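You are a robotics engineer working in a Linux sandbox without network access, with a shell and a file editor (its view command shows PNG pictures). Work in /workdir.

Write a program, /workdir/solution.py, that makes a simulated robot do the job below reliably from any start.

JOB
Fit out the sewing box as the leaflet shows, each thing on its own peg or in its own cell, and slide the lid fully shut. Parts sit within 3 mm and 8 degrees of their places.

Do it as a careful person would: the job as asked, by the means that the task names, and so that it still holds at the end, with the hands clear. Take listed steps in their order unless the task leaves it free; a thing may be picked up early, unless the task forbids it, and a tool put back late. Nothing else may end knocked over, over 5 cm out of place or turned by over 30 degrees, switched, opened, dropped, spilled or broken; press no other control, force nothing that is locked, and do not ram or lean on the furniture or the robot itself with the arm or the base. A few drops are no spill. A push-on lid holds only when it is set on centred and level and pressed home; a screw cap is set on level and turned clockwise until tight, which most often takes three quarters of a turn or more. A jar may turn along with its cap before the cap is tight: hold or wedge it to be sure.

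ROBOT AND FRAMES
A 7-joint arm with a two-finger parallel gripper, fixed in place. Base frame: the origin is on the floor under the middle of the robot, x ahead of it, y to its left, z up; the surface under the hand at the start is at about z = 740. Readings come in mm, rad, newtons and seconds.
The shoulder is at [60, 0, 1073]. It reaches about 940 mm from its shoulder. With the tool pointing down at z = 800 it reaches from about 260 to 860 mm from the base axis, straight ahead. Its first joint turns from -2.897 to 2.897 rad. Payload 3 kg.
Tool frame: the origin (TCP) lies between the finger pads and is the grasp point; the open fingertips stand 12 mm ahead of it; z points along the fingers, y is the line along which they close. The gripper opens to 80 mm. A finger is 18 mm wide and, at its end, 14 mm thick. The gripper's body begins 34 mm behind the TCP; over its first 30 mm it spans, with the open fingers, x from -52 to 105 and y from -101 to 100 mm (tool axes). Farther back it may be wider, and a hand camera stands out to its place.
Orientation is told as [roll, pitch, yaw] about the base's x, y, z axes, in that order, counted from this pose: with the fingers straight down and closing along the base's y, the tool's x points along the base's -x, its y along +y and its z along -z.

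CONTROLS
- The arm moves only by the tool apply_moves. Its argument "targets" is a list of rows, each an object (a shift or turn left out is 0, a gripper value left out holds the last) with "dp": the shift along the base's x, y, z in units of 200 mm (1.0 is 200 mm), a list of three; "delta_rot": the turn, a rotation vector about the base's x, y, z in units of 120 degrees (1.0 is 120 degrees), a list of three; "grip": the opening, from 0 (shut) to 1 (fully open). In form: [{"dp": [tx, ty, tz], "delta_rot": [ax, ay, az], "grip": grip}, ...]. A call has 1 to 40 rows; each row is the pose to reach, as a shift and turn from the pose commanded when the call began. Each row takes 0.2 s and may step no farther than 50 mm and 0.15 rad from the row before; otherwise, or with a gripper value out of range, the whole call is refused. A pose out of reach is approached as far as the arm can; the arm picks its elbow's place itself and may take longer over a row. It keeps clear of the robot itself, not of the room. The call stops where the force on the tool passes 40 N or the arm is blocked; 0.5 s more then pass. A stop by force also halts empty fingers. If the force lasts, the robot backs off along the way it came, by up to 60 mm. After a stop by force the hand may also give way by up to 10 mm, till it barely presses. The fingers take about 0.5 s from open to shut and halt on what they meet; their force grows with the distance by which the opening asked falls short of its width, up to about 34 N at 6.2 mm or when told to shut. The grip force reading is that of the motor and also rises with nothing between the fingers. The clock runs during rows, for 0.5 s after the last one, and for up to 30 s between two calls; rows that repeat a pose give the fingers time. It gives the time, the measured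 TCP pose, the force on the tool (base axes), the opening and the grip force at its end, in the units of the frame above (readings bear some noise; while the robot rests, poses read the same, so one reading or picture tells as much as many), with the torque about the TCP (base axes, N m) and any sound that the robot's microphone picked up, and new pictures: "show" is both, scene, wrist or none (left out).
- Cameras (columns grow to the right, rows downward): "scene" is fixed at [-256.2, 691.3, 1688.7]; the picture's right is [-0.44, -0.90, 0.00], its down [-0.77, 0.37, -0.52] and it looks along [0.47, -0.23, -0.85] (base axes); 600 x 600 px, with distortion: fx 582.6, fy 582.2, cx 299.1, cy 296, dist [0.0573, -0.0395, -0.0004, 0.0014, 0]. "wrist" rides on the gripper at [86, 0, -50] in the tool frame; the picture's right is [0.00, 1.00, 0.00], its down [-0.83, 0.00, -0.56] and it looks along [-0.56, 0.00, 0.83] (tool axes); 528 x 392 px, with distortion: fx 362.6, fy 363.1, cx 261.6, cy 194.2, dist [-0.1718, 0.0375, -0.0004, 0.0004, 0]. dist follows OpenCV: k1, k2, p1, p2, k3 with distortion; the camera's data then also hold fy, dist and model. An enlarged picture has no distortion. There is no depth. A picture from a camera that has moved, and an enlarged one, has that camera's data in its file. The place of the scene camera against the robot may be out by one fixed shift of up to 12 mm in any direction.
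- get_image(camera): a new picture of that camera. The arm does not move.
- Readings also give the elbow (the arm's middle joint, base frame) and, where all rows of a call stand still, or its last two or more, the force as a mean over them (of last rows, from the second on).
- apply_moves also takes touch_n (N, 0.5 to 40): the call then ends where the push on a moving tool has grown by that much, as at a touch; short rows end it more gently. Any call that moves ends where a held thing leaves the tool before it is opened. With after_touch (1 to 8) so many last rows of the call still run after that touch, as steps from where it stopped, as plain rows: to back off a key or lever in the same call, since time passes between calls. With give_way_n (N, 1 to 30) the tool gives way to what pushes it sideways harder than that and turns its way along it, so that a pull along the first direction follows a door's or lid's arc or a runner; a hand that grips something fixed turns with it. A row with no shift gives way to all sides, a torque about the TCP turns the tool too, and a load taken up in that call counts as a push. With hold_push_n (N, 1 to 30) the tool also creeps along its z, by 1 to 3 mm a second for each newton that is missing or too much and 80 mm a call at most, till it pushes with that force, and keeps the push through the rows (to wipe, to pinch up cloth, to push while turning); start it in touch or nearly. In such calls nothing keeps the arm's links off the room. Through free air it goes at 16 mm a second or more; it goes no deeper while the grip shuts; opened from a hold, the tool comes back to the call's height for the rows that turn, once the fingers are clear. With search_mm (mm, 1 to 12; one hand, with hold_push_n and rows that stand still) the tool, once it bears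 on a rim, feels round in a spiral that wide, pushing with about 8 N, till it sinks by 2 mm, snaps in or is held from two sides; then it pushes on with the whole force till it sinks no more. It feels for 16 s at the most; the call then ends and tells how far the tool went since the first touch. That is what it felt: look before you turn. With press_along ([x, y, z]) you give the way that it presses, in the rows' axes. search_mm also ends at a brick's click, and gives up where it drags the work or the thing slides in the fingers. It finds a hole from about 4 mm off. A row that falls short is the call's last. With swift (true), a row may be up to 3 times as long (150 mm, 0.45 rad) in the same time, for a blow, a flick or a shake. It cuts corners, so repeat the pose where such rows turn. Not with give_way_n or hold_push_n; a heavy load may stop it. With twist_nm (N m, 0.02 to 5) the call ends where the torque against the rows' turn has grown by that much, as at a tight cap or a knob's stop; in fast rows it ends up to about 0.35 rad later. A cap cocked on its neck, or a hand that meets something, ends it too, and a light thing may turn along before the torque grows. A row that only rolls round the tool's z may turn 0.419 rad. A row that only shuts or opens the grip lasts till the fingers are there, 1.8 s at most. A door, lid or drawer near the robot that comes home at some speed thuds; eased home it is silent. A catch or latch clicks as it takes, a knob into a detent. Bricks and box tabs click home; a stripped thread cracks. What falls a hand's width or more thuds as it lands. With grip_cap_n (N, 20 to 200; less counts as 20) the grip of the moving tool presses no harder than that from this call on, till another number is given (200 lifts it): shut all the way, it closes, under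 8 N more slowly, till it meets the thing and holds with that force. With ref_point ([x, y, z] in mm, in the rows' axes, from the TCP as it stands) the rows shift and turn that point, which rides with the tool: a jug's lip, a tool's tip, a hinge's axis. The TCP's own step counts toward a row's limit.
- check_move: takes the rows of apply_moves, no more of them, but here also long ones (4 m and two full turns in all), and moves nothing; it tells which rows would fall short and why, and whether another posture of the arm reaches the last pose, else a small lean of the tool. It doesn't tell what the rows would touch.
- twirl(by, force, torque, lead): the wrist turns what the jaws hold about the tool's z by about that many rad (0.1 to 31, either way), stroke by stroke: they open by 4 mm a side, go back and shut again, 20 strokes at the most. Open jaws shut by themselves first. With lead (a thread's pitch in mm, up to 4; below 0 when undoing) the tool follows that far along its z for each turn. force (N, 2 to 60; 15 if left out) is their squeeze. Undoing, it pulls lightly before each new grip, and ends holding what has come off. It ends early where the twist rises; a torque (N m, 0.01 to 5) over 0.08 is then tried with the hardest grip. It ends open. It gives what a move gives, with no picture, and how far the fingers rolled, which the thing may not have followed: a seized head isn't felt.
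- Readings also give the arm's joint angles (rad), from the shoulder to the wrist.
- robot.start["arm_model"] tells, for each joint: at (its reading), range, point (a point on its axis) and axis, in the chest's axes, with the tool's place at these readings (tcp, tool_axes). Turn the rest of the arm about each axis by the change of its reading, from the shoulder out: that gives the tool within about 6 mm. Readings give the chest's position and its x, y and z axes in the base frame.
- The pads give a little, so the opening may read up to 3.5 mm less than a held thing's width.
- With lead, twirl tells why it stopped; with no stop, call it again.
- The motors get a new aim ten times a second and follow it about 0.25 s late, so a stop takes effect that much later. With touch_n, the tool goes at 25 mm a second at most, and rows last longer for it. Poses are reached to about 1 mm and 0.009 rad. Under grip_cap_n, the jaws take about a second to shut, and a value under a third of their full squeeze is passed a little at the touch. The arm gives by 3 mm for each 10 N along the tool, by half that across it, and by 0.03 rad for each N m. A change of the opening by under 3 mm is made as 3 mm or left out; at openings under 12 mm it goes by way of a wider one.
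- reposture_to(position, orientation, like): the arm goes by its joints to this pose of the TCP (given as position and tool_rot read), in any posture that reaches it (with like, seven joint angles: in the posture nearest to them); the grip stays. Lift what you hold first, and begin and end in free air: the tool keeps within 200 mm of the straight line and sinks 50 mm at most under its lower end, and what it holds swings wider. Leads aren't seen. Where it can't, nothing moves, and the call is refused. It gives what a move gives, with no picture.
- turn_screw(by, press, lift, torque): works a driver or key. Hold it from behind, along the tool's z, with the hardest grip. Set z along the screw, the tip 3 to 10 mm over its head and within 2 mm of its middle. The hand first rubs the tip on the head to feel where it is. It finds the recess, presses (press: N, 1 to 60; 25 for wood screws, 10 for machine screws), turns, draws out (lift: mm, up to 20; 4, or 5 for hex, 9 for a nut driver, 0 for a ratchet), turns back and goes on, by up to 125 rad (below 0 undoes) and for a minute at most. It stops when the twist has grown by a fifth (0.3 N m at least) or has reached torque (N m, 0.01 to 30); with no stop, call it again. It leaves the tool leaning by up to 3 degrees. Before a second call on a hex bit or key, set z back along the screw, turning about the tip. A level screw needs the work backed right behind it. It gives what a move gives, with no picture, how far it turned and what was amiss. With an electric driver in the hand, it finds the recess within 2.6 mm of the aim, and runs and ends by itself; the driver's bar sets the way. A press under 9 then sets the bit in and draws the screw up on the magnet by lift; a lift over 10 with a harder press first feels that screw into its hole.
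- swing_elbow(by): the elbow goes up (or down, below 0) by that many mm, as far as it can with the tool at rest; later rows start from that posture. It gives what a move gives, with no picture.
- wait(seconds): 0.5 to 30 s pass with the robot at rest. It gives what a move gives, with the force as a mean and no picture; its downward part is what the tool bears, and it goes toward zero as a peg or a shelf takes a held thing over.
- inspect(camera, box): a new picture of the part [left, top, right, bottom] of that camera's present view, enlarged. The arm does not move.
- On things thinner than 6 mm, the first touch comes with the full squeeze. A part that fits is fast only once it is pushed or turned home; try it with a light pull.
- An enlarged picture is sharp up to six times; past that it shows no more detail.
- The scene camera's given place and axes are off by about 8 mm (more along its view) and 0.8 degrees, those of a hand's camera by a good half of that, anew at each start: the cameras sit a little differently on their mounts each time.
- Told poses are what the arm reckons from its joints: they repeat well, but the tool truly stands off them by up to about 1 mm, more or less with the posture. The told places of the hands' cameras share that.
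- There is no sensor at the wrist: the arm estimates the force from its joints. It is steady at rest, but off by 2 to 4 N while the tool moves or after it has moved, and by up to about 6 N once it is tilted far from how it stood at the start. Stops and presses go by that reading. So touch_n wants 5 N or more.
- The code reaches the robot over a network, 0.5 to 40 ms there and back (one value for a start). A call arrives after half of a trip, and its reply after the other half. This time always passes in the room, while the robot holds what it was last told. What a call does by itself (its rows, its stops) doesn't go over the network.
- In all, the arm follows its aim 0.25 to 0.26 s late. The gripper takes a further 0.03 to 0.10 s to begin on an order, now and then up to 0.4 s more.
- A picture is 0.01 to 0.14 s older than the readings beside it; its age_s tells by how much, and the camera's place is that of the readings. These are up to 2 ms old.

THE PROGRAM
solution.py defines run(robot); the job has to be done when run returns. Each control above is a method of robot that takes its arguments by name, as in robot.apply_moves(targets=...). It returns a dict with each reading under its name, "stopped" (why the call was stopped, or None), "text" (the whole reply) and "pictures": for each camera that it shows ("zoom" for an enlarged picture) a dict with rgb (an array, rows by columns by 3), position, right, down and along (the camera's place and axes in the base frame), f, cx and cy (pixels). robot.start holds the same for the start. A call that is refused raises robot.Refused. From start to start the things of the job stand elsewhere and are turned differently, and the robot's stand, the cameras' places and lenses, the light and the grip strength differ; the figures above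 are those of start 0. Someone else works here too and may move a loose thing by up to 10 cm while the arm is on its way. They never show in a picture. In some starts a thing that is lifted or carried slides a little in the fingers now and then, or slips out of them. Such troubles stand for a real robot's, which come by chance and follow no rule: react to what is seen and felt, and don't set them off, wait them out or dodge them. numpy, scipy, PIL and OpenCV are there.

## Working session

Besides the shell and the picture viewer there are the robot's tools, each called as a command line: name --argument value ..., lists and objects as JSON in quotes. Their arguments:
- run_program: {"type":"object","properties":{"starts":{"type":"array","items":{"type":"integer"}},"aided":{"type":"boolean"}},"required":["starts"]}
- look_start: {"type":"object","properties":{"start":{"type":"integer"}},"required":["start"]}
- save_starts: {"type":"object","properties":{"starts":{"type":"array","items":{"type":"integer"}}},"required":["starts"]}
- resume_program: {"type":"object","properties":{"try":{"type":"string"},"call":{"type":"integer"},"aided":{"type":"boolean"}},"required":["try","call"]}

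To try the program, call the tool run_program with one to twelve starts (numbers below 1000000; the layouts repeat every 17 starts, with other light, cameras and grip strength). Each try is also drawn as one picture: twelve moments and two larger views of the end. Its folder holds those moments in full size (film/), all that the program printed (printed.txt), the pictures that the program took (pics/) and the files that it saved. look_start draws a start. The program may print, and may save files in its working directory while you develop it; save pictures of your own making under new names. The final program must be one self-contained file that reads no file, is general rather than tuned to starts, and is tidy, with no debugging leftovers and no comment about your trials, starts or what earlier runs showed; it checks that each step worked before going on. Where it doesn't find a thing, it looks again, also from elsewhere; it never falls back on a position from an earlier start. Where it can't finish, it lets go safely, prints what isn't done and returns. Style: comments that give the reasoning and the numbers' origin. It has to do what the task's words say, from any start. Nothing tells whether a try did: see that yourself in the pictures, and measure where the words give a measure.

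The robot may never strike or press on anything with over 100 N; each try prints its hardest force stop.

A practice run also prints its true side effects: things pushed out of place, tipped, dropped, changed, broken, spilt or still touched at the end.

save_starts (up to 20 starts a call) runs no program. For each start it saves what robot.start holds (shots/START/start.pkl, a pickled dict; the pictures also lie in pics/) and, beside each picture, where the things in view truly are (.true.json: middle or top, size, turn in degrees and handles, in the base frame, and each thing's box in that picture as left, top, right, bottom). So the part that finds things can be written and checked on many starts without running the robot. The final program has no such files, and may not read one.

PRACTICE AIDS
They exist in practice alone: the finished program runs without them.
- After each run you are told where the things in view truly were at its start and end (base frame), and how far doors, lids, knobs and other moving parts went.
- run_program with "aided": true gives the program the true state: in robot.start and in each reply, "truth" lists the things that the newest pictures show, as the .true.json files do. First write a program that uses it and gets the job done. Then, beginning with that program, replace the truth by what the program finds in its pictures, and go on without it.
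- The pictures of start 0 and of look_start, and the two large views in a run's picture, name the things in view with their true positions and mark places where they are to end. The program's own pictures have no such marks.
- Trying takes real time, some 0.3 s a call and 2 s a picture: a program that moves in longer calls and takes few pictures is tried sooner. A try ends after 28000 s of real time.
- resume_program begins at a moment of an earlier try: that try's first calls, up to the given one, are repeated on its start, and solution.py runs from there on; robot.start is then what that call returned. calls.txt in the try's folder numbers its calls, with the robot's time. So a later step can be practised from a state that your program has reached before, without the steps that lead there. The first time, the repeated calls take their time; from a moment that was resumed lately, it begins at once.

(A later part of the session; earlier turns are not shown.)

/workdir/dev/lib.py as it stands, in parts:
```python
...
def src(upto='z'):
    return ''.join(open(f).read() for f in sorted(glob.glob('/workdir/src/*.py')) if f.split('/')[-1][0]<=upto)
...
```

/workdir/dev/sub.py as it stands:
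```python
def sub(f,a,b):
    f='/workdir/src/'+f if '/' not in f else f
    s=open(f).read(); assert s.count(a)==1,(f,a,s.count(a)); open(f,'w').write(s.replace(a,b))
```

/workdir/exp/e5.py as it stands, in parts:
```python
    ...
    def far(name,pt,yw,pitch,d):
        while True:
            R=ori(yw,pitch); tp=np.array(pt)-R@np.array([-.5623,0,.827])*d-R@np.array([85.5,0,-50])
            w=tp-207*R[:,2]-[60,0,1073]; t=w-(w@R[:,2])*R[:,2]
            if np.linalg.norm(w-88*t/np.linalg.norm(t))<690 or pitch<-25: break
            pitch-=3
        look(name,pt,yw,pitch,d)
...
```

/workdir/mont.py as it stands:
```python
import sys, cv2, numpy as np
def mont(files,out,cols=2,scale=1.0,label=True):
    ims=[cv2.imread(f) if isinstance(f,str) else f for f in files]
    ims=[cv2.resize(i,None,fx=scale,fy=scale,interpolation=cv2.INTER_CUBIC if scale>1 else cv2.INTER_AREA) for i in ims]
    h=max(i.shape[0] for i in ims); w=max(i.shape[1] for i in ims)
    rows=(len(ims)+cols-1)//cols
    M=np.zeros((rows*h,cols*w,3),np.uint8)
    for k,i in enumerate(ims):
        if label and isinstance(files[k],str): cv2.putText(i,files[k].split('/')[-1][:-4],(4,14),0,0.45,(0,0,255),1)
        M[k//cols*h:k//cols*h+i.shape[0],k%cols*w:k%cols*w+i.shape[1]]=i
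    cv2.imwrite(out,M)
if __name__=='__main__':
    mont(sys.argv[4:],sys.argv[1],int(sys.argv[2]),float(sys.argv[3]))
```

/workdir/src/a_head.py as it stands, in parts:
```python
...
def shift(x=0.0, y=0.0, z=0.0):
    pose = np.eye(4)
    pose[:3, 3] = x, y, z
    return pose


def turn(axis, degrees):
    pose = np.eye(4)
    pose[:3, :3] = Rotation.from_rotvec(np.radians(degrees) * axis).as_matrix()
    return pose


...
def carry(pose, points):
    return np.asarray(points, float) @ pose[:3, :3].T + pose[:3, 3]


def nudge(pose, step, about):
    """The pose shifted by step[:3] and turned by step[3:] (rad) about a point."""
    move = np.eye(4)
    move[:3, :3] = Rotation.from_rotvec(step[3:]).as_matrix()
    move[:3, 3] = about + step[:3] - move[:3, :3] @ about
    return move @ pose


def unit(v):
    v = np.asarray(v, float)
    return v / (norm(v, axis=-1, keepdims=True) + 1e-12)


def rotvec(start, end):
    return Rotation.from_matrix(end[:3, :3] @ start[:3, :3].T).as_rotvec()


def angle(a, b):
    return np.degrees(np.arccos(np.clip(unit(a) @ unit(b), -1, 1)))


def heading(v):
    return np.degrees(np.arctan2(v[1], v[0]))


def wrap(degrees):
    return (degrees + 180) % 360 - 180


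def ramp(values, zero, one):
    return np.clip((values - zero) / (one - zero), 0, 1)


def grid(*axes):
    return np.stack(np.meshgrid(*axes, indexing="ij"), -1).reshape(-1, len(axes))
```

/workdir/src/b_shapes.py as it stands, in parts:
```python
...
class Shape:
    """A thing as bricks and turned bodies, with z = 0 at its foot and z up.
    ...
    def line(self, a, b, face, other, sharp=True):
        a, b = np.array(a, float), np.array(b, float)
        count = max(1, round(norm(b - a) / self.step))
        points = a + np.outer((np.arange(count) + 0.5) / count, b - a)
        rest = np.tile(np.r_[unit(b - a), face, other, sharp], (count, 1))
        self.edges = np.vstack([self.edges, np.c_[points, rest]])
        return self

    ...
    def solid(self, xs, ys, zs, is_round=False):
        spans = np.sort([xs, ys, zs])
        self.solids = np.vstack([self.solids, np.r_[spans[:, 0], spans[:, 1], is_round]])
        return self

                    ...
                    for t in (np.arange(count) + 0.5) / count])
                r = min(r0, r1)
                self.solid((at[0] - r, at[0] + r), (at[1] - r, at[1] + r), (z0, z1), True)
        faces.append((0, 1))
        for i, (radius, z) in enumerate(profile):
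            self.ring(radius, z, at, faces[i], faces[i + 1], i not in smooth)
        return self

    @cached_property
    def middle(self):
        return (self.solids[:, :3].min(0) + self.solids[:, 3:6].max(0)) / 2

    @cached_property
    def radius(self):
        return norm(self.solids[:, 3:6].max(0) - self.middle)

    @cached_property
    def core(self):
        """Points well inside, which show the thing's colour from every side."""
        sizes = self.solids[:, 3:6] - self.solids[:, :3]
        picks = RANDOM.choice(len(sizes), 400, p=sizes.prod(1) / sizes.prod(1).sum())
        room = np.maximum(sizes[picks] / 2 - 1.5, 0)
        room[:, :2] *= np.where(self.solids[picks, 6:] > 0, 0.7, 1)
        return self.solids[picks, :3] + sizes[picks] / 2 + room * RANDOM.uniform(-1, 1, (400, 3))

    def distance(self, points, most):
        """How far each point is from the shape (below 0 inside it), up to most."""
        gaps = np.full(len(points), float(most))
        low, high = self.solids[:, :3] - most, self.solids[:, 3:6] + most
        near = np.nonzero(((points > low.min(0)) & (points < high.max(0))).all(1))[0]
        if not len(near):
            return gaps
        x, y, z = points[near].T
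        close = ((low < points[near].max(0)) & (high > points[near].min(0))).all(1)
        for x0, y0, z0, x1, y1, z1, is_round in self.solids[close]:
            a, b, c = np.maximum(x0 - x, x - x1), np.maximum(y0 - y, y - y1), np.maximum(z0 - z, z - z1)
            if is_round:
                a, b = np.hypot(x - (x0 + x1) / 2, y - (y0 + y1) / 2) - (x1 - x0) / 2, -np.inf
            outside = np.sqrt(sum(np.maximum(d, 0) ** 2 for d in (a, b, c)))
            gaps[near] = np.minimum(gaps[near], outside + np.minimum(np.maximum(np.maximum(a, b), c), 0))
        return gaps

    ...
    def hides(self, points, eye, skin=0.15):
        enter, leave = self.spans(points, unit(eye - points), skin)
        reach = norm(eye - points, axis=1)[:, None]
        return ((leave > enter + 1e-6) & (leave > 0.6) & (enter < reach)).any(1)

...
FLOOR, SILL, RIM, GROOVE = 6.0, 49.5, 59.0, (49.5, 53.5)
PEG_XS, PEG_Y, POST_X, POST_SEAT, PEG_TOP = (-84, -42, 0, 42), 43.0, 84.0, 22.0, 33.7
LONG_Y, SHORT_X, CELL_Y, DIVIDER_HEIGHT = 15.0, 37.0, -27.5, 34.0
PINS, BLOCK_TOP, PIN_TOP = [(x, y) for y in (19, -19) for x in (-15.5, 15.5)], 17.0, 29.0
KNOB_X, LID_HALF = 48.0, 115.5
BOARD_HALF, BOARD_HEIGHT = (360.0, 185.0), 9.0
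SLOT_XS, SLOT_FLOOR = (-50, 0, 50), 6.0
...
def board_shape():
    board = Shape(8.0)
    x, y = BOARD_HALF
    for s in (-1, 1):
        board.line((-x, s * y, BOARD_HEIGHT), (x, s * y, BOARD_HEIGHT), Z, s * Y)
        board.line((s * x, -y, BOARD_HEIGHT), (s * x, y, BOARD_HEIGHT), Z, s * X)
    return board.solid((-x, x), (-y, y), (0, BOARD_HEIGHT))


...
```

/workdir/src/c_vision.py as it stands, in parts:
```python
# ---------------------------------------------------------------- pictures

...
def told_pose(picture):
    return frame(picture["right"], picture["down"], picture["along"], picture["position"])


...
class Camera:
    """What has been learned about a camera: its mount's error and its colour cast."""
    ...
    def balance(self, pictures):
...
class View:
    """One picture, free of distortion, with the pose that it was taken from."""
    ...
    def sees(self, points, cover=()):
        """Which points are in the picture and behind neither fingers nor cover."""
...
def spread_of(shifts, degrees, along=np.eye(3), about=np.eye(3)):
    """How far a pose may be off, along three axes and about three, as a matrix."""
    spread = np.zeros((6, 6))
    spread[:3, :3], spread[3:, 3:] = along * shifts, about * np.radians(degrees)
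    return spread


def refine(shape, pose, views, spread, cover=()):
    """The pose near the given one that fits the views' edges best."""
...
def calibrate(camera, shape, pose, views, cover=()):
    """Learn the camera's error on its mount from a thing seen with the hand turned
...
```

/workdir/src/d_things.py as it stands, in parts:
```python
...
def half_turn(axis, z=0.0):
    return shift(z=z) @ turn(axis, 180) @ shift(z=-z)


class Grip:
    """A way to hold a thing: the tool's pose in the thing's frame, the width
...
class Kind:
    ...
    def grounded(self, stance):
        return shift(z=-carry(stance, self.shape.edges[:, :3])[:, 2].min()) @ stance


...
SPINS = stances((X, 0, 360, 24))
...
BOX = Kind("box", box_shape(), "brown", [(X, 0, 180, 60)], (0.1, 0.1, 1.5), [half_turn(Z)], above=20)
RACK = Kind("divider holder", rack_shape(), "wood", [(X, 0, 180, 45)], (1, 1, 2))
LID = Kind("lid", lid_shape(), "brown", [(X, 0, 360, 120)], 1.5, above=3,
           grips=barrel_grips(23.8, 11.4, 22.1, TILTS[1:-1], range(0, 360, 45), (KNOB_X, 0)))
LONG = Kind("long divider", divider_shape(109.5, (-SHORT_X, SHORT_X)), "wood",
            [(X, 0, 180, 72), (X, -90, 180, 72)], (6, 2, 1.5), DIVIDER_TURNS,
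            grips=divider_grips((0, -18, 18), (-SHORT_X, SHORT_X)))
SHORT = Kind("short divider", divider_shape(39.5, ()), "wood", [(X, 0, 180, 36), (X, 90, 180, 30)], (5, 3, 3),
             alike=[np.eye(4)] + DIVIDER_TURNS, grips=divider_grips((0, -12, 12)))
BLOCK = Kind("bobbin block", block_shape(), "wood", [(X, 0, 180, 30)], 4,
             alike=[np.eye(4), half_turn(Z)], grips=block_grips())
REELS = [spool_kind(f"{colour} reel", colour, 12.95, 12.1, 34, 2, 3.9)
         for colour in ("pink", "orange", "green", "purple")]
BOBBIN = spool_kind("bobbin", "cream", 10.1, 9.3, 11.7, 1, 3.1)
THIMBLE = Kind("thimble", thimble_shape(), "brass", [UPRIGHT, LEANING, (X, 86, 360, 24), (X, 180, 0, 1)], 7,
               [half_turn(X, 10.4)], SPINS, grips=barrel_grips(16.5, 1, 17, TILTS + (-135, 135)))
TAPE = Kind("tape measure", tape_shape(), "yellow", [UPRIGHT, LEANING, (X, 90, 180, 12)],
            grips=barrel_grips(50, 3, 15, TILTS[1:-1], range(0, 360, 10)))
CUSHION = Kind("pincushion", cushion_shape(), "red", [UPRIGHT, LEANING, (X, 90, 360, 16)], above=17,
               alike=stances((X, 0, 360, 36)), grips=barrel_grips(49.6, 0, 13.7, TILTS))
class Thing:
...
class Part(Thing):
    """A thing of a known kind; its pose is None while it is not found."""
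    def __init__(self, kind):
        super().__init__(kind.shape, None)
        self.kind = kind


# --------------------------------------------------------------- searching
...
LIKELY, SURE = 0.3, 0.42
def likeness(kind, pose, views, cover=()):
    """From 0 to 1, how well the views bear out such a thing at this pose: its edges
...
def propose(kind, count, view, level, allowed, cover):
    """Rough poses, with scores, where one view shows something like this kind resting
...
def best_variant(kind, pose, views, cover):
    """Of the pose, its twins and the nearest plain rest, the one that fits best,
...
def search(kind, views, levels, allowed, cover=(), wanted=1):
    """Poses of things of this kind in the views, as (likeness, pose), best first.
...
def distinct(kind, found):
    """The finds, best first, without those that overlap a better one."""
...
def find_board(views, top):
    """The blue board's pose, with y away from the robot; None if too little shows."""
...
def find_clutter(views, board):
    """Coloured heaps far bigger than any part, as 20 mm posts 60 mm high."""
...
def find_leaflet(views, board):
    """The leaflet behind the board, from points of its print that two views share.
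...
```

```bash
cd /workdir; df -h . | tail -1; cat > src/e_arm.py <<'E'
# --------------------------------------------------------------------- arm

SHOULDER = np.array([60.0, 0.0, 1073.0])
OPEN = 80.0


def twist(poses):
    """The tool's turn about the upright (degrees), its lean left aside."""
    r = poses[..., :3, :3] @ DOWN[:3, :3]
    return np.degrees(np.arctan2(r[..., 1, 0] - r[..., 0, 1], r[..., 0, 0] + r[..., 1, 1]))


def bearing(points):
    return np.degrees(np.arctan2(points[..., 1], points[..., 0] - SHOULDER[0]))


def spin(poses):
    """How far the last joint is from the middle of its range, which spans 164 degrees each way."""
    return wrap(twist(poses) - bearing(poses[..., :3, 3]) - 45)


def strain(poses):
    """A cost for how awkward each tool pose is; infinite where it is out of reach.

    By the arm's model the wrist's centre lies 207 mm behind the TCP and 88 mm
    toward the shoulder, and the elbow keeps it 205 to 719 mm from the shoulder.
    """
    ahead = poses[..., :3, 2]
    wrist = poses[..., :3, 3] - 207 * ahead - SHOULDER
    reach = norm(wrist - 88 * unit(wrist - (wrist * ahead).sum(-1, keepdims=True) * ahead), axis=-1)
    tilt, turned = np.degrees(np.arccos(np.clip(-ahead[..., 2], -1, 1))), abs(spin(poses))
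    roll = np.degrees(np.arcsin(np.clip(poses[..., 2, 1], -1, 1)))
    cost = ((tilt / 25) ** 2 + (roll / 12) ** 2
            + 4 * (ramp(reach, 665, 710) + ramp(reach, 275, 220) + ramp(turned, 110, 150)))
    return np.where((reach > 710) | (reach < 220) | (turned > 150) | (tilt > 58), np.inf, cost)


def route(start, end, stride):
    """Poses on the straight way to end, at most stride mm and 0.13 rad apart.
    The hand turns that way round which keeps the last joint in its range."""
    leans = [rotvec(turn(Z, twist(pose)) @ DOWN, pose) for pose in (start, end)]
    count = int(norm(end[:3, 3] - start[:3, 3]) / stride) + 1
    while True:
        poses = [start]
        for t in np.arange(1, count + 1) / count:
            point = (1 - t) * start[:3, 3] + t * end[:3, 3]
            upright = turn(Z, bearing(point) + 45 + (1 - t) * spin(start) + t * spin(end)) @ DOWN
            poses.append(nudge(upright, np.r_[point, (1 - t) * leans[0] + t * leans[1]], np.zeros(3)))
        sharpest = max(norm(rotvec(a, b)) for a, b in itertools.pairwise(poses))
        if sharpest <= 0.13:
            return poses[1:]
        count = int(count * sharpest / 0.125) + 1


def raised(pose, z):
    """The pose lifted to at least that height."""
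    return shift(z=max(0.0, z - pose[2, 3])) @ pose


@lru_cache(maxsize=100)
def hand_points(opening, fine):
    """Points on the hand in the tool frame, and the extra room that each should get.
    Without fine only the corners are given."""
    def between(low, high, step):
        return np.linspace(low, high, int((high - low) / step) + 2 if fine else 2)

    # A finger by its z: half width, inner and outer face.  It is straight for
    # 18 mm from the tip and then bends outward to its mount.
    zs, halves, inners, outers = np.array([(-34, 11, 11, 26), (-22, 9, 10, 25), (-4, 9, 0, 15), (TIP, 9, 0, 14.3)]).T
    points = []
    for z in np.unique(np.r_[zs, between(zs[0], TIP, 2.5)]):
        half, inner, outer = (np.interp(z, zs, values) for values in (halves, inners, outers))
        xs, ys = between(-half, half, 3), between(inner, outer, 3)
        points += [(x, s * (opening / 2 + y), z) for x, y in grid(xs, ys) for s in (-1, 1)
                   if z == TIP or abs(x) == half or y == outer]
    fingers = len(points)
    # Body, the block at its back, the camera, and the wrist above them.
    for xs, ys, zs in (((-20, 20), (-101, 101), (-50, -35)), ((-32, 32), (-103, 103), (-100, -55)),
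                       ((-52, -28), (-18, 18), (-75, -45)), ((70, 100), (-22, 22), (-69, -47)),
                       ((70, 110), (-22, 22), (-100, -66)), ((-55, 55), (-55, 55), (-280, -100))):
        block = grid(between(*xs, 12), between(*ys, 12), between(*zs, 25))
        points += [p for p in block if p[0] in xs or p[1] in ys or p[2] == zs[1]]
    return np.array(points), 3.0 * (np.arange(len(points)) >= fingers)


def clearance(things, tools, opening, fine=True, most=10.0):
    """The least room, up to most, between the hand and the things at each tool pose."""
    points, extra = hand_points(round(opening), fine)
    spots = points @ tools[:, :3, :3].transpose(0, 2, 1) + tools[:, None, :3, 3]
    return np.minimum((distance(things, spots, most + 3) - extra).min(1), most)


class Arm:
    """Moves by absolute tool poses, in the frame in which the wrist camera's place is told."""

    def __init__(self, robot):
        self.robot = robot
        camera_says = told_pose(robot.start["pictures"]["wrist"]) @ inv(MOUNT)
        self.offset = camera_says[:3, 3] - robot.start["position"]
        self.read(robot.start)
        self.aim = self.pose

    def read(self, reply):
        self.pose = shift(*(reply["position"] + self.offset))
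        self.pose[:3, :3] = Rotation.from_euler("xyz", reply["tool_rot"]).as_matrix() @ DOWN[:3, :3]
        self.opening, self.force = reply["gripper_width"], np.array(reply["ft_force"])

    def rows(self, poses):
        return [{"dp": list((pose[:3, 3] - self.aim[:3, 3]) / 200),
                 "delta_rot": list(rotvec(self.aim, pose) / np.radians(120))} for pose in poses]

    def follow(self, poses, opening=None, **options):
        """Go through the poses; tells whether the last one was reached without a stop."""
        while poses:
            # A row tells its turn from where the call began, so keep that under half a turn.
            count = next((i for i, p in enumerate(poses[:40]) if norm(rotvec(self.aim, p)) > 2.8), 40)
            leg, poses = poses[:count], poses[count:]
            grip = {} if opening is None else {"grip": min(opening / OPEN, 1.0)}
            reply = self.robot.apply_moves(targets=[row | grip for row in self.rows(leg)], **options)
            self.read(reply)
            miss = np.r_[self.pose[:3, 3] - leg[-1][:3, 3], rotvec(leg[-1], self.pose)]
            if reply["stopped"] or norm(miss[:3]) > 2.5 or norm(miss[3:]) > 0.025:
                self.aim = self.pose
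                return False
            # The next rows count from the pose commanded, which the readings only
            # scatter round: follow them slowly.
            self.aim = nudge(leg[-1], 0.25 * miss, leg[-1][:3, 3])
        return True

    def go(self, pose, stride=20):
        return self.follow(route(self.aim, pose, stride))

    def feel(self, pose, slow=15, touch=7):
        """Go there unless something is touched; the last slow mm at 10 mm/s,
        since the arm runs on for a quarter of a second after a touch."""
        way = self.aim[:3, 3] - pose[:3, 3]
        near = shift(*(unit(way) * slow)) @ pose
        poses = route(self.aim, near, 5) + route(near, pose, 2) if norm(way) > slow else route(self.aim, pose, 2)
        return self.follow(poses, touch_n=touch)

    def rise(self, mm):
        """Straight up, gently at first."""
        start = shift(z=min(mm, 12)) @ self.aim
        return self.follow(route(self.aim, start, 5) + route(start, shift(z=mm) @ self.aim, 20))

    def grip(self, opening):
        self.read(self.robot.apply_moves(targets=[{"grip": min(opening / OPEN, 1.0)}]))

    def can_reach(self, pose):
        high = max(self.aim[2, 3], pose[2, 3] + 80)
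        poses = route(raised(self.aim, high), raised(pose, high), 150)
        reply = self.robot.check_move(targets=self.rows(poses[::-4][::-1] + [pose]))
        return reply


# ---------------------------------------------------------------- planning

class Options:
    """One end of a transfer: what each grip costs at each pose that the thing may have
    there.  The costs start too low and are worked out only where they may matter."""

    def __init__(self, grips, poses, costs, obstacles, play):
        self.grips, self.poses, self.obstacles, self.play = grips, poses, obstacles, play
        self.tools = np.array(poses) @ np.array([grip.pose for grip in grips])[:, None]
        self.plain = strain(self.tools) + costs
        self.costs, self.room = self.plain.copy(), np.zeros(self.plain.shape)
        self.least = self.costs.min(1)
        self.checks = np.zeros(self.plain.shape, int)

    def improve(self, g):
        """Check the best pose for this grip one step further; False if nothing is left to check."""
        best = self.costs[g].argmin()
        if self.checks[g, best] == 2:
            return False
        fine = bool(self.checks[g, best])
        some = [best] if fine else np.nonzero(np.isfinite(self.costs[g]))[0]
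        room = clearance(self.obstacles, self.tools[g, some], self.grips[g].width + self.play, fine)
        crowding = np.where(room > 0.4, 12 / np.clip(room, 0.4, 8) - 1.5, np.inf)
        self.room[g, some], self.costs[g, some] = room, self.plain[g, some] + crowding
        self.checks[g, some] += 1
        self.least[g] = self.costs[g].min()
        return True


class Plan:
    """The cheapest grip that suits all ends; for each end the index of the thing's
    pose, the tool's pose and the room round the hand.  Its cost is infinite if none does."""

    def __init__(self, *ends):
        grips = ends[0].grips
        own = np.array([grip.cost for grip in grips])
        while True:
            totals = own + sum(end.least for end in ends)
            g = totals.argmin()
            if np.isinf(totals[g]) or not any(end.improve(g) for end in ends):
                break
        self.cost, self.grip = totals[g], grips[g]
        self.picks = [end.costs[g].argmin() for end in ends]
        self.tools = [end.tools[g, i] for end, i in zip(ends, self.picks)]
        self.rooms = [end.room[g, i] for end, i in zip(ends, self.picks)]


E
cat > src/f_bench.py <<'E'
# ------------------------------------------------------------------- bench

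class Stuck(Exception):
    """The job can't go on; the text tells why."""


def aimed(point, yaw, pitch, distance):
    """The tool pose that puts a point in the middle of the wrist picture."""
    return shift(*point) @ turn(Z, yaw) @ turn(Y, pitch) @ DOWN @ shift(*-carry(MOUNT, distance * Z))


class Bench:
    """What is known of the table and the things on it, and the ways to look and move there."""

    def __init__(self, robot, parts):
        self.robot, self.arm, self.camera = robot, Arm(robot), Camera()
        self.parts = parts
        self.box = parts[0]
        self.board = None
        self.ground, self.leaflet, self.clutter = [], [], []
        self.held, self.hold = None, None       # the part in the fingers and its pose in the tool frame

    def things(self, *but):
        """All that stands on the table; the part in the fingers doesn't count."""
        known = [part for part in self.parts if part.pose is not None and part is not self.held]
        return [thing for thing in known + self.leaflet + self.clutter if thing not in but]

    def obstacles(self, *but):
        return self.ground + self.things(*but)

    def cover(self, *but):
        """All that may hide something."""
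        return [thing for thing in self.things(*self.clutter) + [self.held] if thing and thing not in but]

    def in_box(self, points):
        return (abs(carry(inv(self.box.pose), points)[..., :2]) < (118, 75.5)).all(-1)

    def on_table(self, points):
        """Which points lie where a part may be: within 16 cm of the board, and in no other thing."""
        x, y, _ = carry(inv(self.board), points).T
        return (abs(x) < BOARD_HALF[0] + 160) & (y > -BOARD_HALF[1] - 50) & (y < BOARD_HALF[1] + 160)

    # ---- moving

    def travel(self, goal, opening=None):
        """Up, across and down to a pose, as low as leaves the hand and its load 15 mm of room."""
        arm, obstacles = self.arm, self.obstacles()
        for high in max(arm.aim[2, 3], goal[2, 3]) + np.arange(0, 400, 20):
            start, end = raised(arm.aim, high), raised(goal, high)
            tools = np.array(route(start, end, 15))
            if clearance(obstacles, tools, OPEN, False, 15).min() < 15:
                continue
            if self.held:
                load = carry(self.hold, self.held.shape.skin)
                if distance(obstacles, np.array([carry(tool, load) for tool in tools]), 12).min() < 12:
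                    continue
            if clearance(obstacles, tools, OPEN, True, 12).min() >= 12:
                break
        stride, poses = 30 if self.held else 45, []
        for a, b in itertools.pairwise([arm.aim, start, end, goal]):
            if not np.allclose(a, b):
                # The arm lags behind: a repeated row keeps it from cutting the corner.
                poses += route(a, b, stride) + [b]
        return arm.follow(poses, opening)

    # ---- looking

    def snap(self):
        view = View(self.robot.get_image(camera="wrist")["pictures"]["wrist"], self.camera, self.arm.opening)
        if self.held:
            self.held.pose = view.tool @ self.hold
        return view

    def view_from(self, goal):
        self.travel(goal, None if self.held else OPEN)
        return self.snap()

    def overview(self, point, yaw, pitch, distance):
        """A view from high above, with less pitch where the arm couldn't reach so far."""
        goals = [aimed(point, yaw, less, distance) for less in np.arange(pitch, -30, -3)]
        return self.view_from(next((goal for goal in goals if strain(goal) < 6), goals[-1]))

    def survey(self):
        """Two rows of four views that overlap and cover the board and 15 cm round it."""
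        yaw = heading(self.board[:3, 1])
        spots = [(x, -80, 30, 340) for x in (345, 115, -115, -345)]
        spots += [(x, 170, 25, 370) for x in (-345, -115, 115, 345)]
        return [self.overview(carry(self.board, (x, y, 5)), yaw, pitch, far) for x, y, pitch, far in spots]

    def look_at(self, points, far, cover, count=2):
        """Views of these points from different sides, chosen to hide little of them."""
        centre, views = points.mean(0), []
        goals = np.array([aimed(centre, yaw, pitch, far * factor) for yaw, pitch, factor
                          in grid(np.arange(0, 360, 20), (-20, -5, 10, 25), (1, 1.4))])
        eyes = (goals @ MOUNT)[:, :3, 3]
        room = clearance(self.obstacles(), goals, OPEN, False, 25)
        costs = strain(goals) + 6 * (norm(eyes - centre, axis=1) / far - 1) + np.where(room < 20, np.inf, 0)
        for thing in cover:
            if norm(thing.middle - centre) < thing.shape.radius + 100:
                back = inv(thing.pose)
                costs += [15 * thing.shape.hides(carry(back, points), carry(back, eye)).mean() for eye in eyes]
        for _ in range(count):
            best = (costs + abs(spin(goals) - spin(self.arm.aim)) / 60).argmin()
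            views.append(self.view_from(goals[best]))
            costs += 12 * ramp(unit(eyes - centre) @ unit(eyes[best] - centre), np.cos(0.8), np.cos(0.25))
        return views

    def look_at_part(self, part):
        return self.look_at(carry(part.pose, part.kind.core[:16]), 145 + 0.9 * part.shape.radius, self.cover(part))

    def find(self, part, views, near=None, radius=np.inf, wanted=1):
        """Where in the views this part may be, as (likeness, pose), best first."""
        others = self.things(part)

        def allowed(points):
            close = True if near is None else norm((points - near)[:, :2], axis=1) < radius
            return close & self.on_table(points) & (distance(others, points, 1) > 0)

        top, cover = self.box.pose[2, 3], self.cover(part)
        found = search(part.kind, views, [top - 3], lambda p: allowed(p) & ~self.in_box(p), cover, wanted)
        if near is not None and part is not self.box and self.in_box(near):
            # In the box it may lie on the floor, on the block or on top of a peg.
            levels = top + FLOOR + np.array([0, 14, 28])
            found += search(part.kind, views, levels, lambda p: allowed(p) & self.in_box(p), cover)
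        return distinct(part.kind, found)

    def fit(self, part, views, mm=1.5, degrees=4.0):
        """The part's likeness and pose in the views, if it is about where it is thought to be."""
        cover, degrees = self.cover(part), min(degrees, 60 * mm / part.shape.radius)
        pose = refine(part.shape, part.pose, views, spread_of(mm, degrees), cover)
        return best_variant(part.kind, pose, views, cover)

    def guesses(self, part):
        """Places where the part may be, from ever wider searches."""
        if part.pose is not None:
            last = part.middle
            yield part.pose
            last[2] = self.box.pose[2, 3]
            views = self.look_at(last[None], 300, self.cover(part, *self.parts))
            yield from [pose for _, pose in self.find(part, views, last)[:2]]
        views = self.survey()
        yield from [pose for _, pose in self.find(part, views)[:4]]
        views = self.look_at(self.box.middle[None], 260, [], 3)
        yield from [pose for _, pose in self.find(part, views, self.box.middle, 140)[:2]]

    def locate(self, part):
        """Measure a part from close by, after searching for it if need be."""
        for guess in self.guesses(part):
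            part.pose = guess
            views, expected = self.look_at_part(part), part.middle
            found = [self.fit(part, views)]
            if found[0][0] < 0.6:
                found += self.find(part, views, expected, 25 + 0.3 * part.shape.radius)
            if max(score for score, _ in found) < LIKELY:
                found += self.find(part, views, expected)
            score, pose = max(found, key=lambda pair: pair[0])
            if score > LIKELY and norm(carry(pose, part.shape.middle) - expected) > 25:
                part.pose = pose
                views = self.look_at_part(part)
                score, pose = self.fit(part, views)
            if score > LIKELY:
                part.pose, part.views = pose, views
                return True
        part.pose = None
        return False

    def move_box(self, pose):
        """Note a new pose of the box; what is in it has gone along."""
        change = pose @ inv(self.box.pose)
        for part in self.things(self.box, *self.leaflet, *self.clutter):
            if self.in_box(part.middle):
                part.pose = change @ part.pose
        self.box.pose = pose

    # ---- taking stock

    def rough_board(self):
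        """The board as the fixed camera shows it, good to about 3 cm."""
        picture, camera = self.robot.start["pictures"]["scene"], Camera()
        for yaw in (0, 50, -50):
            if yaw:     # the arm may have hidden it
                self.arm.go(shift(*SHOULDER) @ turn(Z, yaw) @ shift(*-SHOULDER) @ self.arm.aim)
                picture = self.robot.get_image(camera="scene")["pictures"]["scene"]
            camera.balance([picture])
            board = find_board([View(picture, camera)], TABLE + BOARD_HEIGHT)
            if board is not None:
                return board
        raise Stuck("the blue board is not in sight")

    def find_box(self, views):
        """Find the box, and on it calibrate the wrist camera."""
        top = self.board[2, 3] + BOARD_HEIGHT
        rough = [guess for view in views for guess in propose(BOX, BOX.usual, view, top, self.on_table, ())]
        for _, pose, _ in sorted(rough, key=lambda guess: -guess[0])[:3]:
            middle = carry(pose, BOX.shape.middle)
            around = [self.overview(middle, bearing(middle) + yaw, pitch, 290)
                      for yaw, pitch in ((-75, 5), (-40, 35), (0, -10), (45, 30), (90, 0), (130, 25))]
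            # Views with the box off their middle keep its heading apart from the camera's roll.
            around += [view for view in views if view.sees(carry(pose, BOX.shape.edges[:, :3])).mean() > 0.4]
            self.camera.error = np.eye(4)
            pose = calibrate(self.camera, BOX.shape, pose, around)
            score, pose = max(((likeness(BOX, p, around), p) for p in (pose, pose @ half_turn(Z))),
                              key=lambda pair: pair[0])
            if score > 0.15:
                return calibrate(self.camera, BOX.shape, pose, around)
        raise Stuck("the sewing box is not in sight")

    def take_stock(self):
        self.board = self.rough_board()
        views = self.survey()
        self.camera.balance([{"rgb": view.rgb} for view in views])
        self.box.pose = self.find_box(views)
        board = find_board(views, self.box.pose[2, 3])
        if board is None:
            raise Stuck("the blue board is not in sight")
        self.board = board
        self.ground = [Thing(board_shape(), board),
                       Thing(Shape(1).solid((-900, 900), (-600, 600), (-200, 0)), board)]
        self.leaflet, self.clutter = find_leaflet(views[4:], board), find_clutter(views, board)
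        # Big things first: they hide the small ones.
        for kind in sorted({part.kind for part in self.parts[1:]}, key=lambda k: (k is not RACK, -k.shape.radius, k.name)):
            parts = [part for part in self.parts if part.kind is kind]
            for part, (score, pose) in zip(parts, self.find(parts[0], views, wanted=len(parts))):
                part.pose = pose
        self.touch_board()

    def free_spots(self, outlines):
        """For each set of points (about the origin), the shift to the best spot for them on the board."""
        spots = carry(self.board, grid(np.arange(-330, 331, 15), np.arange(-150, 151, 15), [BOARD_HEIGHT]))
        awkward = abs(norm((spots - SHOULDER)[:, :2], axis=1) - 540) / 12
        shifts = []
        for outline in outlines:
            points = spots[:, None] + outline
            room = distance(self.things(), points, 70).min(1)
            inward = (BOARD_HALF - abs(carry(inv(self.board), points)[..., :2])).min((1, 2))
            scores = np.where((room > 6) & (inward > 5), room + np.minimum(inward, 50) - awkward, -np.inf)
            shifts.append(shift(*spots[scores.argmax()]) if np.isfinite(scores.max()) else None)
        return shifts

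    def touch_board(self):
        """Tie the arm's height to the camera's: shallow grips leave no room for the
        millimetre or two by which they differ."""
        arm, spot = self.arm, self.free_spots([np.zeros((1, 3))])[0]
        tools = np.array([spot @ turn @ DOWN @ shift(z=-TIP) for turn in SPINS])
        tool = tools[(strain(tools) - clearance(self.things(), tools, 0, most=30)).argmin()]
        self.travel(shift(z=15) @ tool, 0)
        arm.feel(shift(z=4) @ tool, 0)
        arm.follow(route(arm.aim, shift(z=-4) @ tool, 1), touch_n=5)
        error = tool[2, 3] - arm.pose[2, 3]
        if abs(error) < 3.5:
            arm.offset[2] += error
            arm.aim = shift(z=error) @ arm.aim
        arm.rise(40)


E
cat > src/g_job.py <<'E'
# --------------------------------------------------------------------- job

class Fitting(Part):
    """A part with its place on a base, which is the box or the bobbin block.

    Where the fingers don't fit beside it, it is let go up to drop mm above its
    seat; guided tells that a peg or groove then leads it down.
    """

    def __init__(self, kind, base, place, drop, guided=True):
        super().__init__(kind)
        self.base, self.place, self.drop, self.guided = base, shift(*place[:3]) @ turn(Z, sum(place[3:])), drop, guided

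    @property
    def home(self):
        return self.base.pose @ self.place

    def errors(self):
        """How far it is from its place: mm and degrees."""
        home, axes = self.home, slice(2, 3) if len(self.kind.alike) >= len(SPINS) else slice(0, 3)
        off = [(home[:3, axes] * (self.pose @ same)[:3, axes]).sum(0).min() for same in self.kind.alike]
        return norm(self.middle - carry(home, self.shape.middle)), np.degrees(np.arccos(min(max(off), 1)))

    def is_home(self):
        """Within the task's 3 mm and 8 degrees, less a little for the measuring."""
        if self.pose is None or self.base.pose is None:
            return False
        mm, degrees = self.errors()
        return mm < 2.5 and degrees < 7


def leaflet_steps(box):
    """The parts in the leaflet's order, each with its place as the leaflet shows it."""
    block = Fitting(BLOCK, box, (0, CELL_Y, FLOOR), 22, False)
    return [
        Fitting(LONG, box, (0, LONG_Y, FLOOR), 0),
        *(Fitting(SHORT, box, (x, CELL_Y, FLOOR, 90), 0) for x in (-SHORT_X, SHORT_X)),
        *(Fitting(reel, box, (x, PEG_Y, FLOOR), 24) for reel, x in zip(REELS, PEG_XS)),
        Fitting(THIMBLE, box, (POST_X, PEG_Y, POST_SEAT), 10),
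        block,
        *(Fitting(BOBBIN, block, (*pin, BLOCK_TOP), 10) for pin in PINS),
        Fitting(TAPE, box, (74.75, CELL_Y, FLOOR), 22, False),
        Fitting(CUSHION, box, (-74.75, CELL_Y, FLOOR), 30, False),
    ]


class Job:
    def __init__(self, robot):
        self.box, self.lid = Part(BOX), Part(LID)
        self.steps = leaflet_steps(self.box)
        self.bench = Bench(robot, [self.box, Part(RACK), self.lid, *self.steps])
        self.arm = self.bench.arm

    # ---- planning

    def takes(self, part, pose, grips):
        """The options for taking the part from a pose; the pads need 3 mm of play each."""
        if len(part.kind.alike) >= len(SPINS) and angle(pose[:3, 2], Z) % 180 > 3:
            # Spin a round thing in thought so that one of the grips closes level.
            pose = pose @ turn(Z, heading(pose[2, :2]))
        poses = [pose @ same for same in part.kind.alike]
        return Options(grips, poses, 0, self.bench.obstacles(part), 6)

    def seats(self, part):
        """The poses, on its base, at which the part may be let go, and their costs."""
        drops = np.arange(0.3, part.drop + 1, max(part.drop / 9, 1.2))
        poses = [shift(z=drop) @ part.place @ same for drop in drops for same in part.kind.alike]
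        return poses, np.repeat(drops, len(part.kind.alike)) * (0.15 if part.guided else 0.5)

    def gives(self, part, grips):
        """The options for setting the part in; the pads open by 2 mm each."""
        poses, costs = self.seats(part)
        return Options(grips, [part.base.pose @ pose for pose in poses], costs, self.bench.obstacles(part), 4)

    def parks(self, part, grips, stance):
        """The options for setting the part down on a free spot in this stance."""
        poses = [spun @ part.kind.grounded(stance) @ shift(*-part.shape.middle[:2]) for spun in SPINS]
        pose, part.pose = part.pose, None
        if part.shape.radius < 30:
            spots = self.bench.free_spots([part.shape.skin[::4]]) * len(poses)
        else:
            spots = self.bench.free_spots([carry(p, part.shape.skin[::4]) for p in poses[:len(poses) // 2]]) * 2
        part.pose = pose
        poses = [shift(z=0.3) @ spot @ pose for spot, pose in zip(spots, poses) if spot is not None]
        if not poses:
            raise Stuck("there is no free spot on the board")
        return Options(grips, poses, 0, self.bench.obstacles(part), 8)

    def choose(self, part):
        """A plan for the part's next move, and whether that move ends in its place."""
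        grips = part.kind.grips
        takes, gives = self.takes(part, part.pose, grips), self.gives(part, grips)
        direct = Plan(takes, gives)
        # Standing it up first is a second move, worth it only for a much better plan.
        if direct.cost < Plan(gives).cost + 9:
            return direct, True
        upright = Plan(takes, self.parks(part, grips, np.eye(4)))
        if np.isfinite(direct.cost) and direct.cost < upright.cost + Plan(gives).cost:
            return direct, True
        if np.isfinite(upright.cost):
            return upright, False
        # Upside down it takes two quarter turns.
        return Plan(takes, self.parks(part, grips, turn(Y, 90))), False

    # ---- handling

    def pick(self, part, plan):
        """Take the part; False if it has moved meanwhile or isn't held as planned."""
        arm, bench, width = self.arm, self.bench, plan.grip.width
        relative = inv(part.pose) @ plan.tools[0]
        opening = width + 6 + 2 * np.clip(plan.rooms[0] - 3, 0, 4)
        if not bench.travel(shift(z=50) @ plan.tools[0], opening):
            return False
        view, cover = bench.snap(), bench.cover(part)
        pose = refine(part.shape, part.pose, [view] + part.views, spread_of(0.5, 15 / part.shape.radius), cover)
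        if view.sees(carry(pose, part.kind.core), cover).mean() > 0.5 \
                and likeness(part.kind, pose, [view], cover) < 0.2:
            return False
        tool = pose @ relative
        arm.go(shift(z=45) @ tool)
        if arm.feel(tool) or norm(arm.pose[:3, 3] - tool[:3, 3]) < 1.5:
            arm.grip(0)
            # The pads give, so the opening reads up to 3.5 mm under the width.
            if width - 4.5 < arm.opening < width + 2 and arm.opening > 1:
                bench.held, bench.hold = part, inv(arm.pose) @ pose
                bench.hold[1, 3] = (inv(relative))[1, 3]        # the pads have centred it
                self.grasped = arm.opening
                arm.rise(45)
                return self.still_held()
            arm.grip(opening)
        arm.rise(50)
        return False

    def still_held(self):
        if self.arm.opening < max(0.8, self.grasped - 3):
            self.bench.held.pose = self.arm.pose @ self.bench.hold
            self.bench.held = None
        return self.bench.held is not None

    def measure_hold(self, view):
        """See how the part sits in the fingers.  It can slide along the pads and pivot
        between them, so those are left loose; a wider fit is tried in case it has."""
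        bench, fits = self.bench, []
        part, axes = bench.held, view.tool[:3, :3]
        for mm, degrees, handicap in ((0.7, 1.0, 1.0), (3.0, 6.0, 0.9)):
            degrees = min(degrees, 120 * mm / part.shape.radius)
            spread = spread_of((mm, 0.3, mm), (0.4, degrees, 0.4), axes, axes)
            pose = refine(part.shape, view.tool @ bench.hold, [view], spread)
            fits.append((handicap * likeness(part.kind, pose, [view]), pose))
        score, pose = max(fits, key=lambda pair: pair[0])
        if score > 0.2:
            part.pose, bench.hold = pose, inv(view.tool) @ pose
        return score

    def measure_base(self, base, view):
        """Measure the box, and the block in it, in the picture that also shows the held part."""
        bench = self.bench
        for part in dict.fromkeys([self.box, base]):
            cover = bench.cover(part)
            pose = refine(part.shape, part.pose, [view], spread_of((1, 1, 0.1), (0.02, 0.02, 0.3)), cover)
            if likeness(part.kind, pose, [view], cover) < 0.1:
                return False
            if part is self.box:
                bench.move_box(pose)
            part.pose = pose
        return True

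    def let_go(self, opening):
        part = self.bench.held
        part.pose, self.bench.held = self.arm.pose @ self.bench.hold, None
        self.arm.grip(opening)
        self.arm.rise(50)

    def set_in(self, part, plan):
        """Carry the held part to its place, aim by a picture, and lower it by feel."""
        arm, bench = self.arm, self.bench
        seats, choice = self.seats(part)[0], plan.picks[-1]
        above = self.box.pose[2, 3] + RIM + 12 - (part.base.pose @ part.place)[2, 3]
        bench.travel(shift(z=above - seats[choice][2, 3] + part.place[2, 3]) @ plan.tools[-1])
        if not self.still_held():
            return
        view = bench.snap()
        self.measure_hold(view)
        self.measure_base(part.base, view)
        plan = Plan(self.gives(part, [Grip(inv(bench.hold), plan.grip.width)]))
        if np.isinf(plan.cost):
            return self.set_down(part, None)
        tool = plan.tools[0]
        for aside in ((0, 0), (1.3, 0), (-1.3, 0), (0, 1.3), (0, -1.3)):
            goal = shift(*(self.box.pose[:3, :2] @ aside)) @ tool
            bench.travel(raised(goal, arm.aim[2, 3])) if not any(aside) else arm.go(raised(goal, arm.aim[2, 3]))
            seated = arm.feel(goal, 35 if part.guided else 10) or arm.pose[2, 3] < goal[2, 3] + 2
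            if not self.still_held():
                return
            if seated:
                self.let_go(plan.grip.width + 4 + 2 * np.clip(plan.rooms[0] - 3, 0, 3))
                part.pose = part.home
                return
            arm.rise(5)
        arm.rise(above)
        self.set_down(part, None)

    def set_down(self, part, plan):
        """Stand the held part on a free spot, to be taken again from there."""
        arm, bench = self.arm, self.bench
        width = self.grasped + 2
        if plan is None:
            plan = Plan(self.parks(part, [Grip(inv(bench.hold), width)], np.eye(4)))
        goal = plan.tools[-1] @ inv(plan.grip.pose)
        bench.travel(shift(z=30) @ plan.tools[-1])
        if not self.still_held():
            return
        planned = plan.tools[-1]
        self.measure_hold(bench.snap())
        same = min(part.kind.alike, key=lambda s: norm(rotvec(goal, planned @ bench.hold @ s)))
        tool = goal @ inv(bench.hold @ same)
        arm.go(shift(z=20) @ tool)
        arm.feel(shift(z=-0.8) @ tool)
        self.let_go(width + 10)

    def install(self, part):
        """Move the part until a look shows it in its place."""
        for _ in range(9):
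            if not self.bench.locate(part):
                return False
            if part.is_home():
                return True
            plan, final = self.choose(part)
            if np.isinf(plan.cost):
                return False
            if self.pick(part, plan):
                (self.set_in if final else self.set_down)(part, plan)
        return False

    def run(self):
        self.bench.take_stock()
        for part in self.steps:
            self.install(part)


def run(robot):
    Job(robot).run()
E
cd dev; python3 - <<'E'
from sub import sub
sub('b_shapes.py','''    def distance(self, points, most):''','''    @cached_property
    def skin(self):
        """About 60 points spread over its surface, for testing the room round it."""
        points = np.vstack([self.edges[:, :3]] + [grid(*np.c_[s[:3], s[3:6]]) for s in self.solids if not s[6]])
        picks = [points[0]]
        while len(picks) < 60:
            picks.append(points[norm(points[:, None] - picks, axis=2).min(1).argmax()])
        return np.array(picks)

    def distance(self, points, most):''')
sub('b_shapes.py','''    board = Shape(8.0)
    x, y = BOARD_HALF
    for s in (-1, 1):
        board.line((-x, s * y, BOARD_HEIGHT), (x, s * y, BOARD_HEIGHT), Z, s * Y)
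        board.line((s * x, -y, BOARD_HEIGHT), (s * x, y, BOARD_HEIGHT), Z, s * X)
    return board.solid((-x, x), (-y, y), (0, BOARD_HEIGHT))''','''    x, y = BOARD_HALF
    return Shape(1).solid((-x, x), (-y, y), (0, BOARD_HEIGHT))''')
sub('b_shapes.py','BOARD_HALF, BOARD_HEIGHT = (360.0, 185.0), 9.0','TABLE, BOARD_HALF, BOARD_HEIGHT = 740.0, (360.0, 185.0), 9.0')
sub('d_things.py','''        self.kind = kind

''','''        self.kind, self.views = kind, []

''')
sub('f_bench.py','part.shape.skin[::4]','x') if 0 else None
s=open('../src/g_job.py').read().replace('skin[::4]','skin[:14]'); open('../src/g_job.py','w').write(s)
E
cat > t9.py <<'E'
from lib import *
t0=time.time(); exec(src('z')); print('import',time.time()-t0)
class R: start=pickle.load(open('/workdir/shots/0/start.pkl','rb'))
job=Job(R()); b=job.bench
print(b.rough_board())
job.box.pose=shift(352,571,749)@turn(Z,-45); b.board=shift(352,571,740)@turn(Z,-45)@shift(y=-89)
b.ground=[Thing(board_shape(),b.board)]
for part in job.steps:
    t0=time.time(); o=job.gives(part,part.kind.grips); p=Plan(o)
    seat=job.seats(part)[0][p.picks[0]]; T=inv(job.box.pose)@p.tools[0]
    print(part.kind.name,len(part.kind.grips),f'cost {p.cost:.1f} grip {p.grip.cost:.1f} w {p.grip.width} room {p.rooms[0]:.1f} drop {seat[2,3]-part.place[2,3]:.1f} tip',carry(T,TIP*Z),'z',T[:3,2],f'closing {heading(T[:3,1]):.0f} {time.time()-t0:.1f}s')
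    part.pose=part.home
E
OMP_NUM_THREADS=1 timeout 300 python3 t9.py
```

```text
/dev/vda        252G  2.2G   79G   3% /
import 0.7985339164733887
[[  0.71   0.7    0.   300.7 ]
 [ -0.7    0.71   0.   493.84]
 [  0.     0.     1.   740.  ]
 [  0.     0.     0.     1.  ]]
long divider 72 cost 0.5 grip 0.0 w 5 room 6.1 drop 0.3 tip [ 0.  15.  26.3] z [ 0.  0. -1.] closing -90 0.0s
short divider 60 cost 0.0 grip 0.0 w 5 room 10.0 drop 0.3 tip [-37.  -27.5  26.3] z [ 0.  0. -1.] closing 180 0.0s
short divider 60 cost 0.0 grip 0.0 w 5 room 10.0 drop 0.3 tip [ 37.  -27.5  26.3] z [ 0.  0. -1.] closing 180 0.0s
pink reel 35 cost 10.9 grip 2.8 w 25.9 room 2.6 drop 24.3 tip [-84.   43.   59.3] z [-0.35  0.35 -0.87] closing -135 0.3s
orange reel 35 cost 3.2 grip 0.4 w 25.9 room 8.1 drop 19.0 tip [-42.    43.    48.97] z [ 0.  0. -1.] closing 165 0.2s
green reel 35 cost 3.2 grip 0.4 w 25.9 room 8.1 drop 19.0 tip [ 0.   43.   48.97] z [ 0.  0. -1.] closing 165 0.3s
purple reel 35 cost 3.2 grip 0.4 w 25.9 room 8.1 drop 19.0 tip [42.   43.   48.97] z [ 0.  0. -1.] closing 165 0.3s
thimble 45 cost 9.3 grip 1.4 w 16.5 room 1.8 drop 8.7 tip [84.  43.  40.7] z [ 0.35  0.35 -0.87] closing -45 0.6s
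bobbin block 140 cost 11.3 grip 1.9 w 36.2 room 5.5 drop 17.4 tip [  0.   -46.5   45.41] z [ 0.  0. -1.] closing 180 0.8s
bobbin 35 cost 13.2 grip 4.9 w 20.2 room 1.5 drop 9.9 tip [-15.5  -8.5  41.1] z [-0.18  0.18 -0.97] closing -135 1.5s
bobbin 35 cost 12.9 grip 4.9 w 20.2 room 1.8 drop 9.9 tip [15.5 -8.5 41.1] z [ 0.35  0.35 -0.87] closing -45 1.2s
bobbin 35 cost 15.8 grip 4.9 w 20.2 room 1.1 drop 9.9 tip [-15.5 -46.5  41.1] z [ 0.  0. -1.] closing 165 2.1s
bobbin 35 cost 15.8 grip 4.9 w 20.2 room 1.1 drop 9.9 tip [ 15.5 -46.5  41.1] z [ 0.  0. -1.] closing 165 1.5s
tape measure 900 cost 20.2 grip 2.8 w 50 room 1.6 drop 22.3 tip [ 74.75 -27.5   38.3 ] z [ 0.2  -0.17 -0.97] closing -130 2.7s
pincushion 35 cost 19.6 grip 1.4 w 49.6 room 2.0 drop 27.0 tip [-74.75 -27.5   39.67] z [-0.2  -0.17 -0.97] closing -50 1.5s
```

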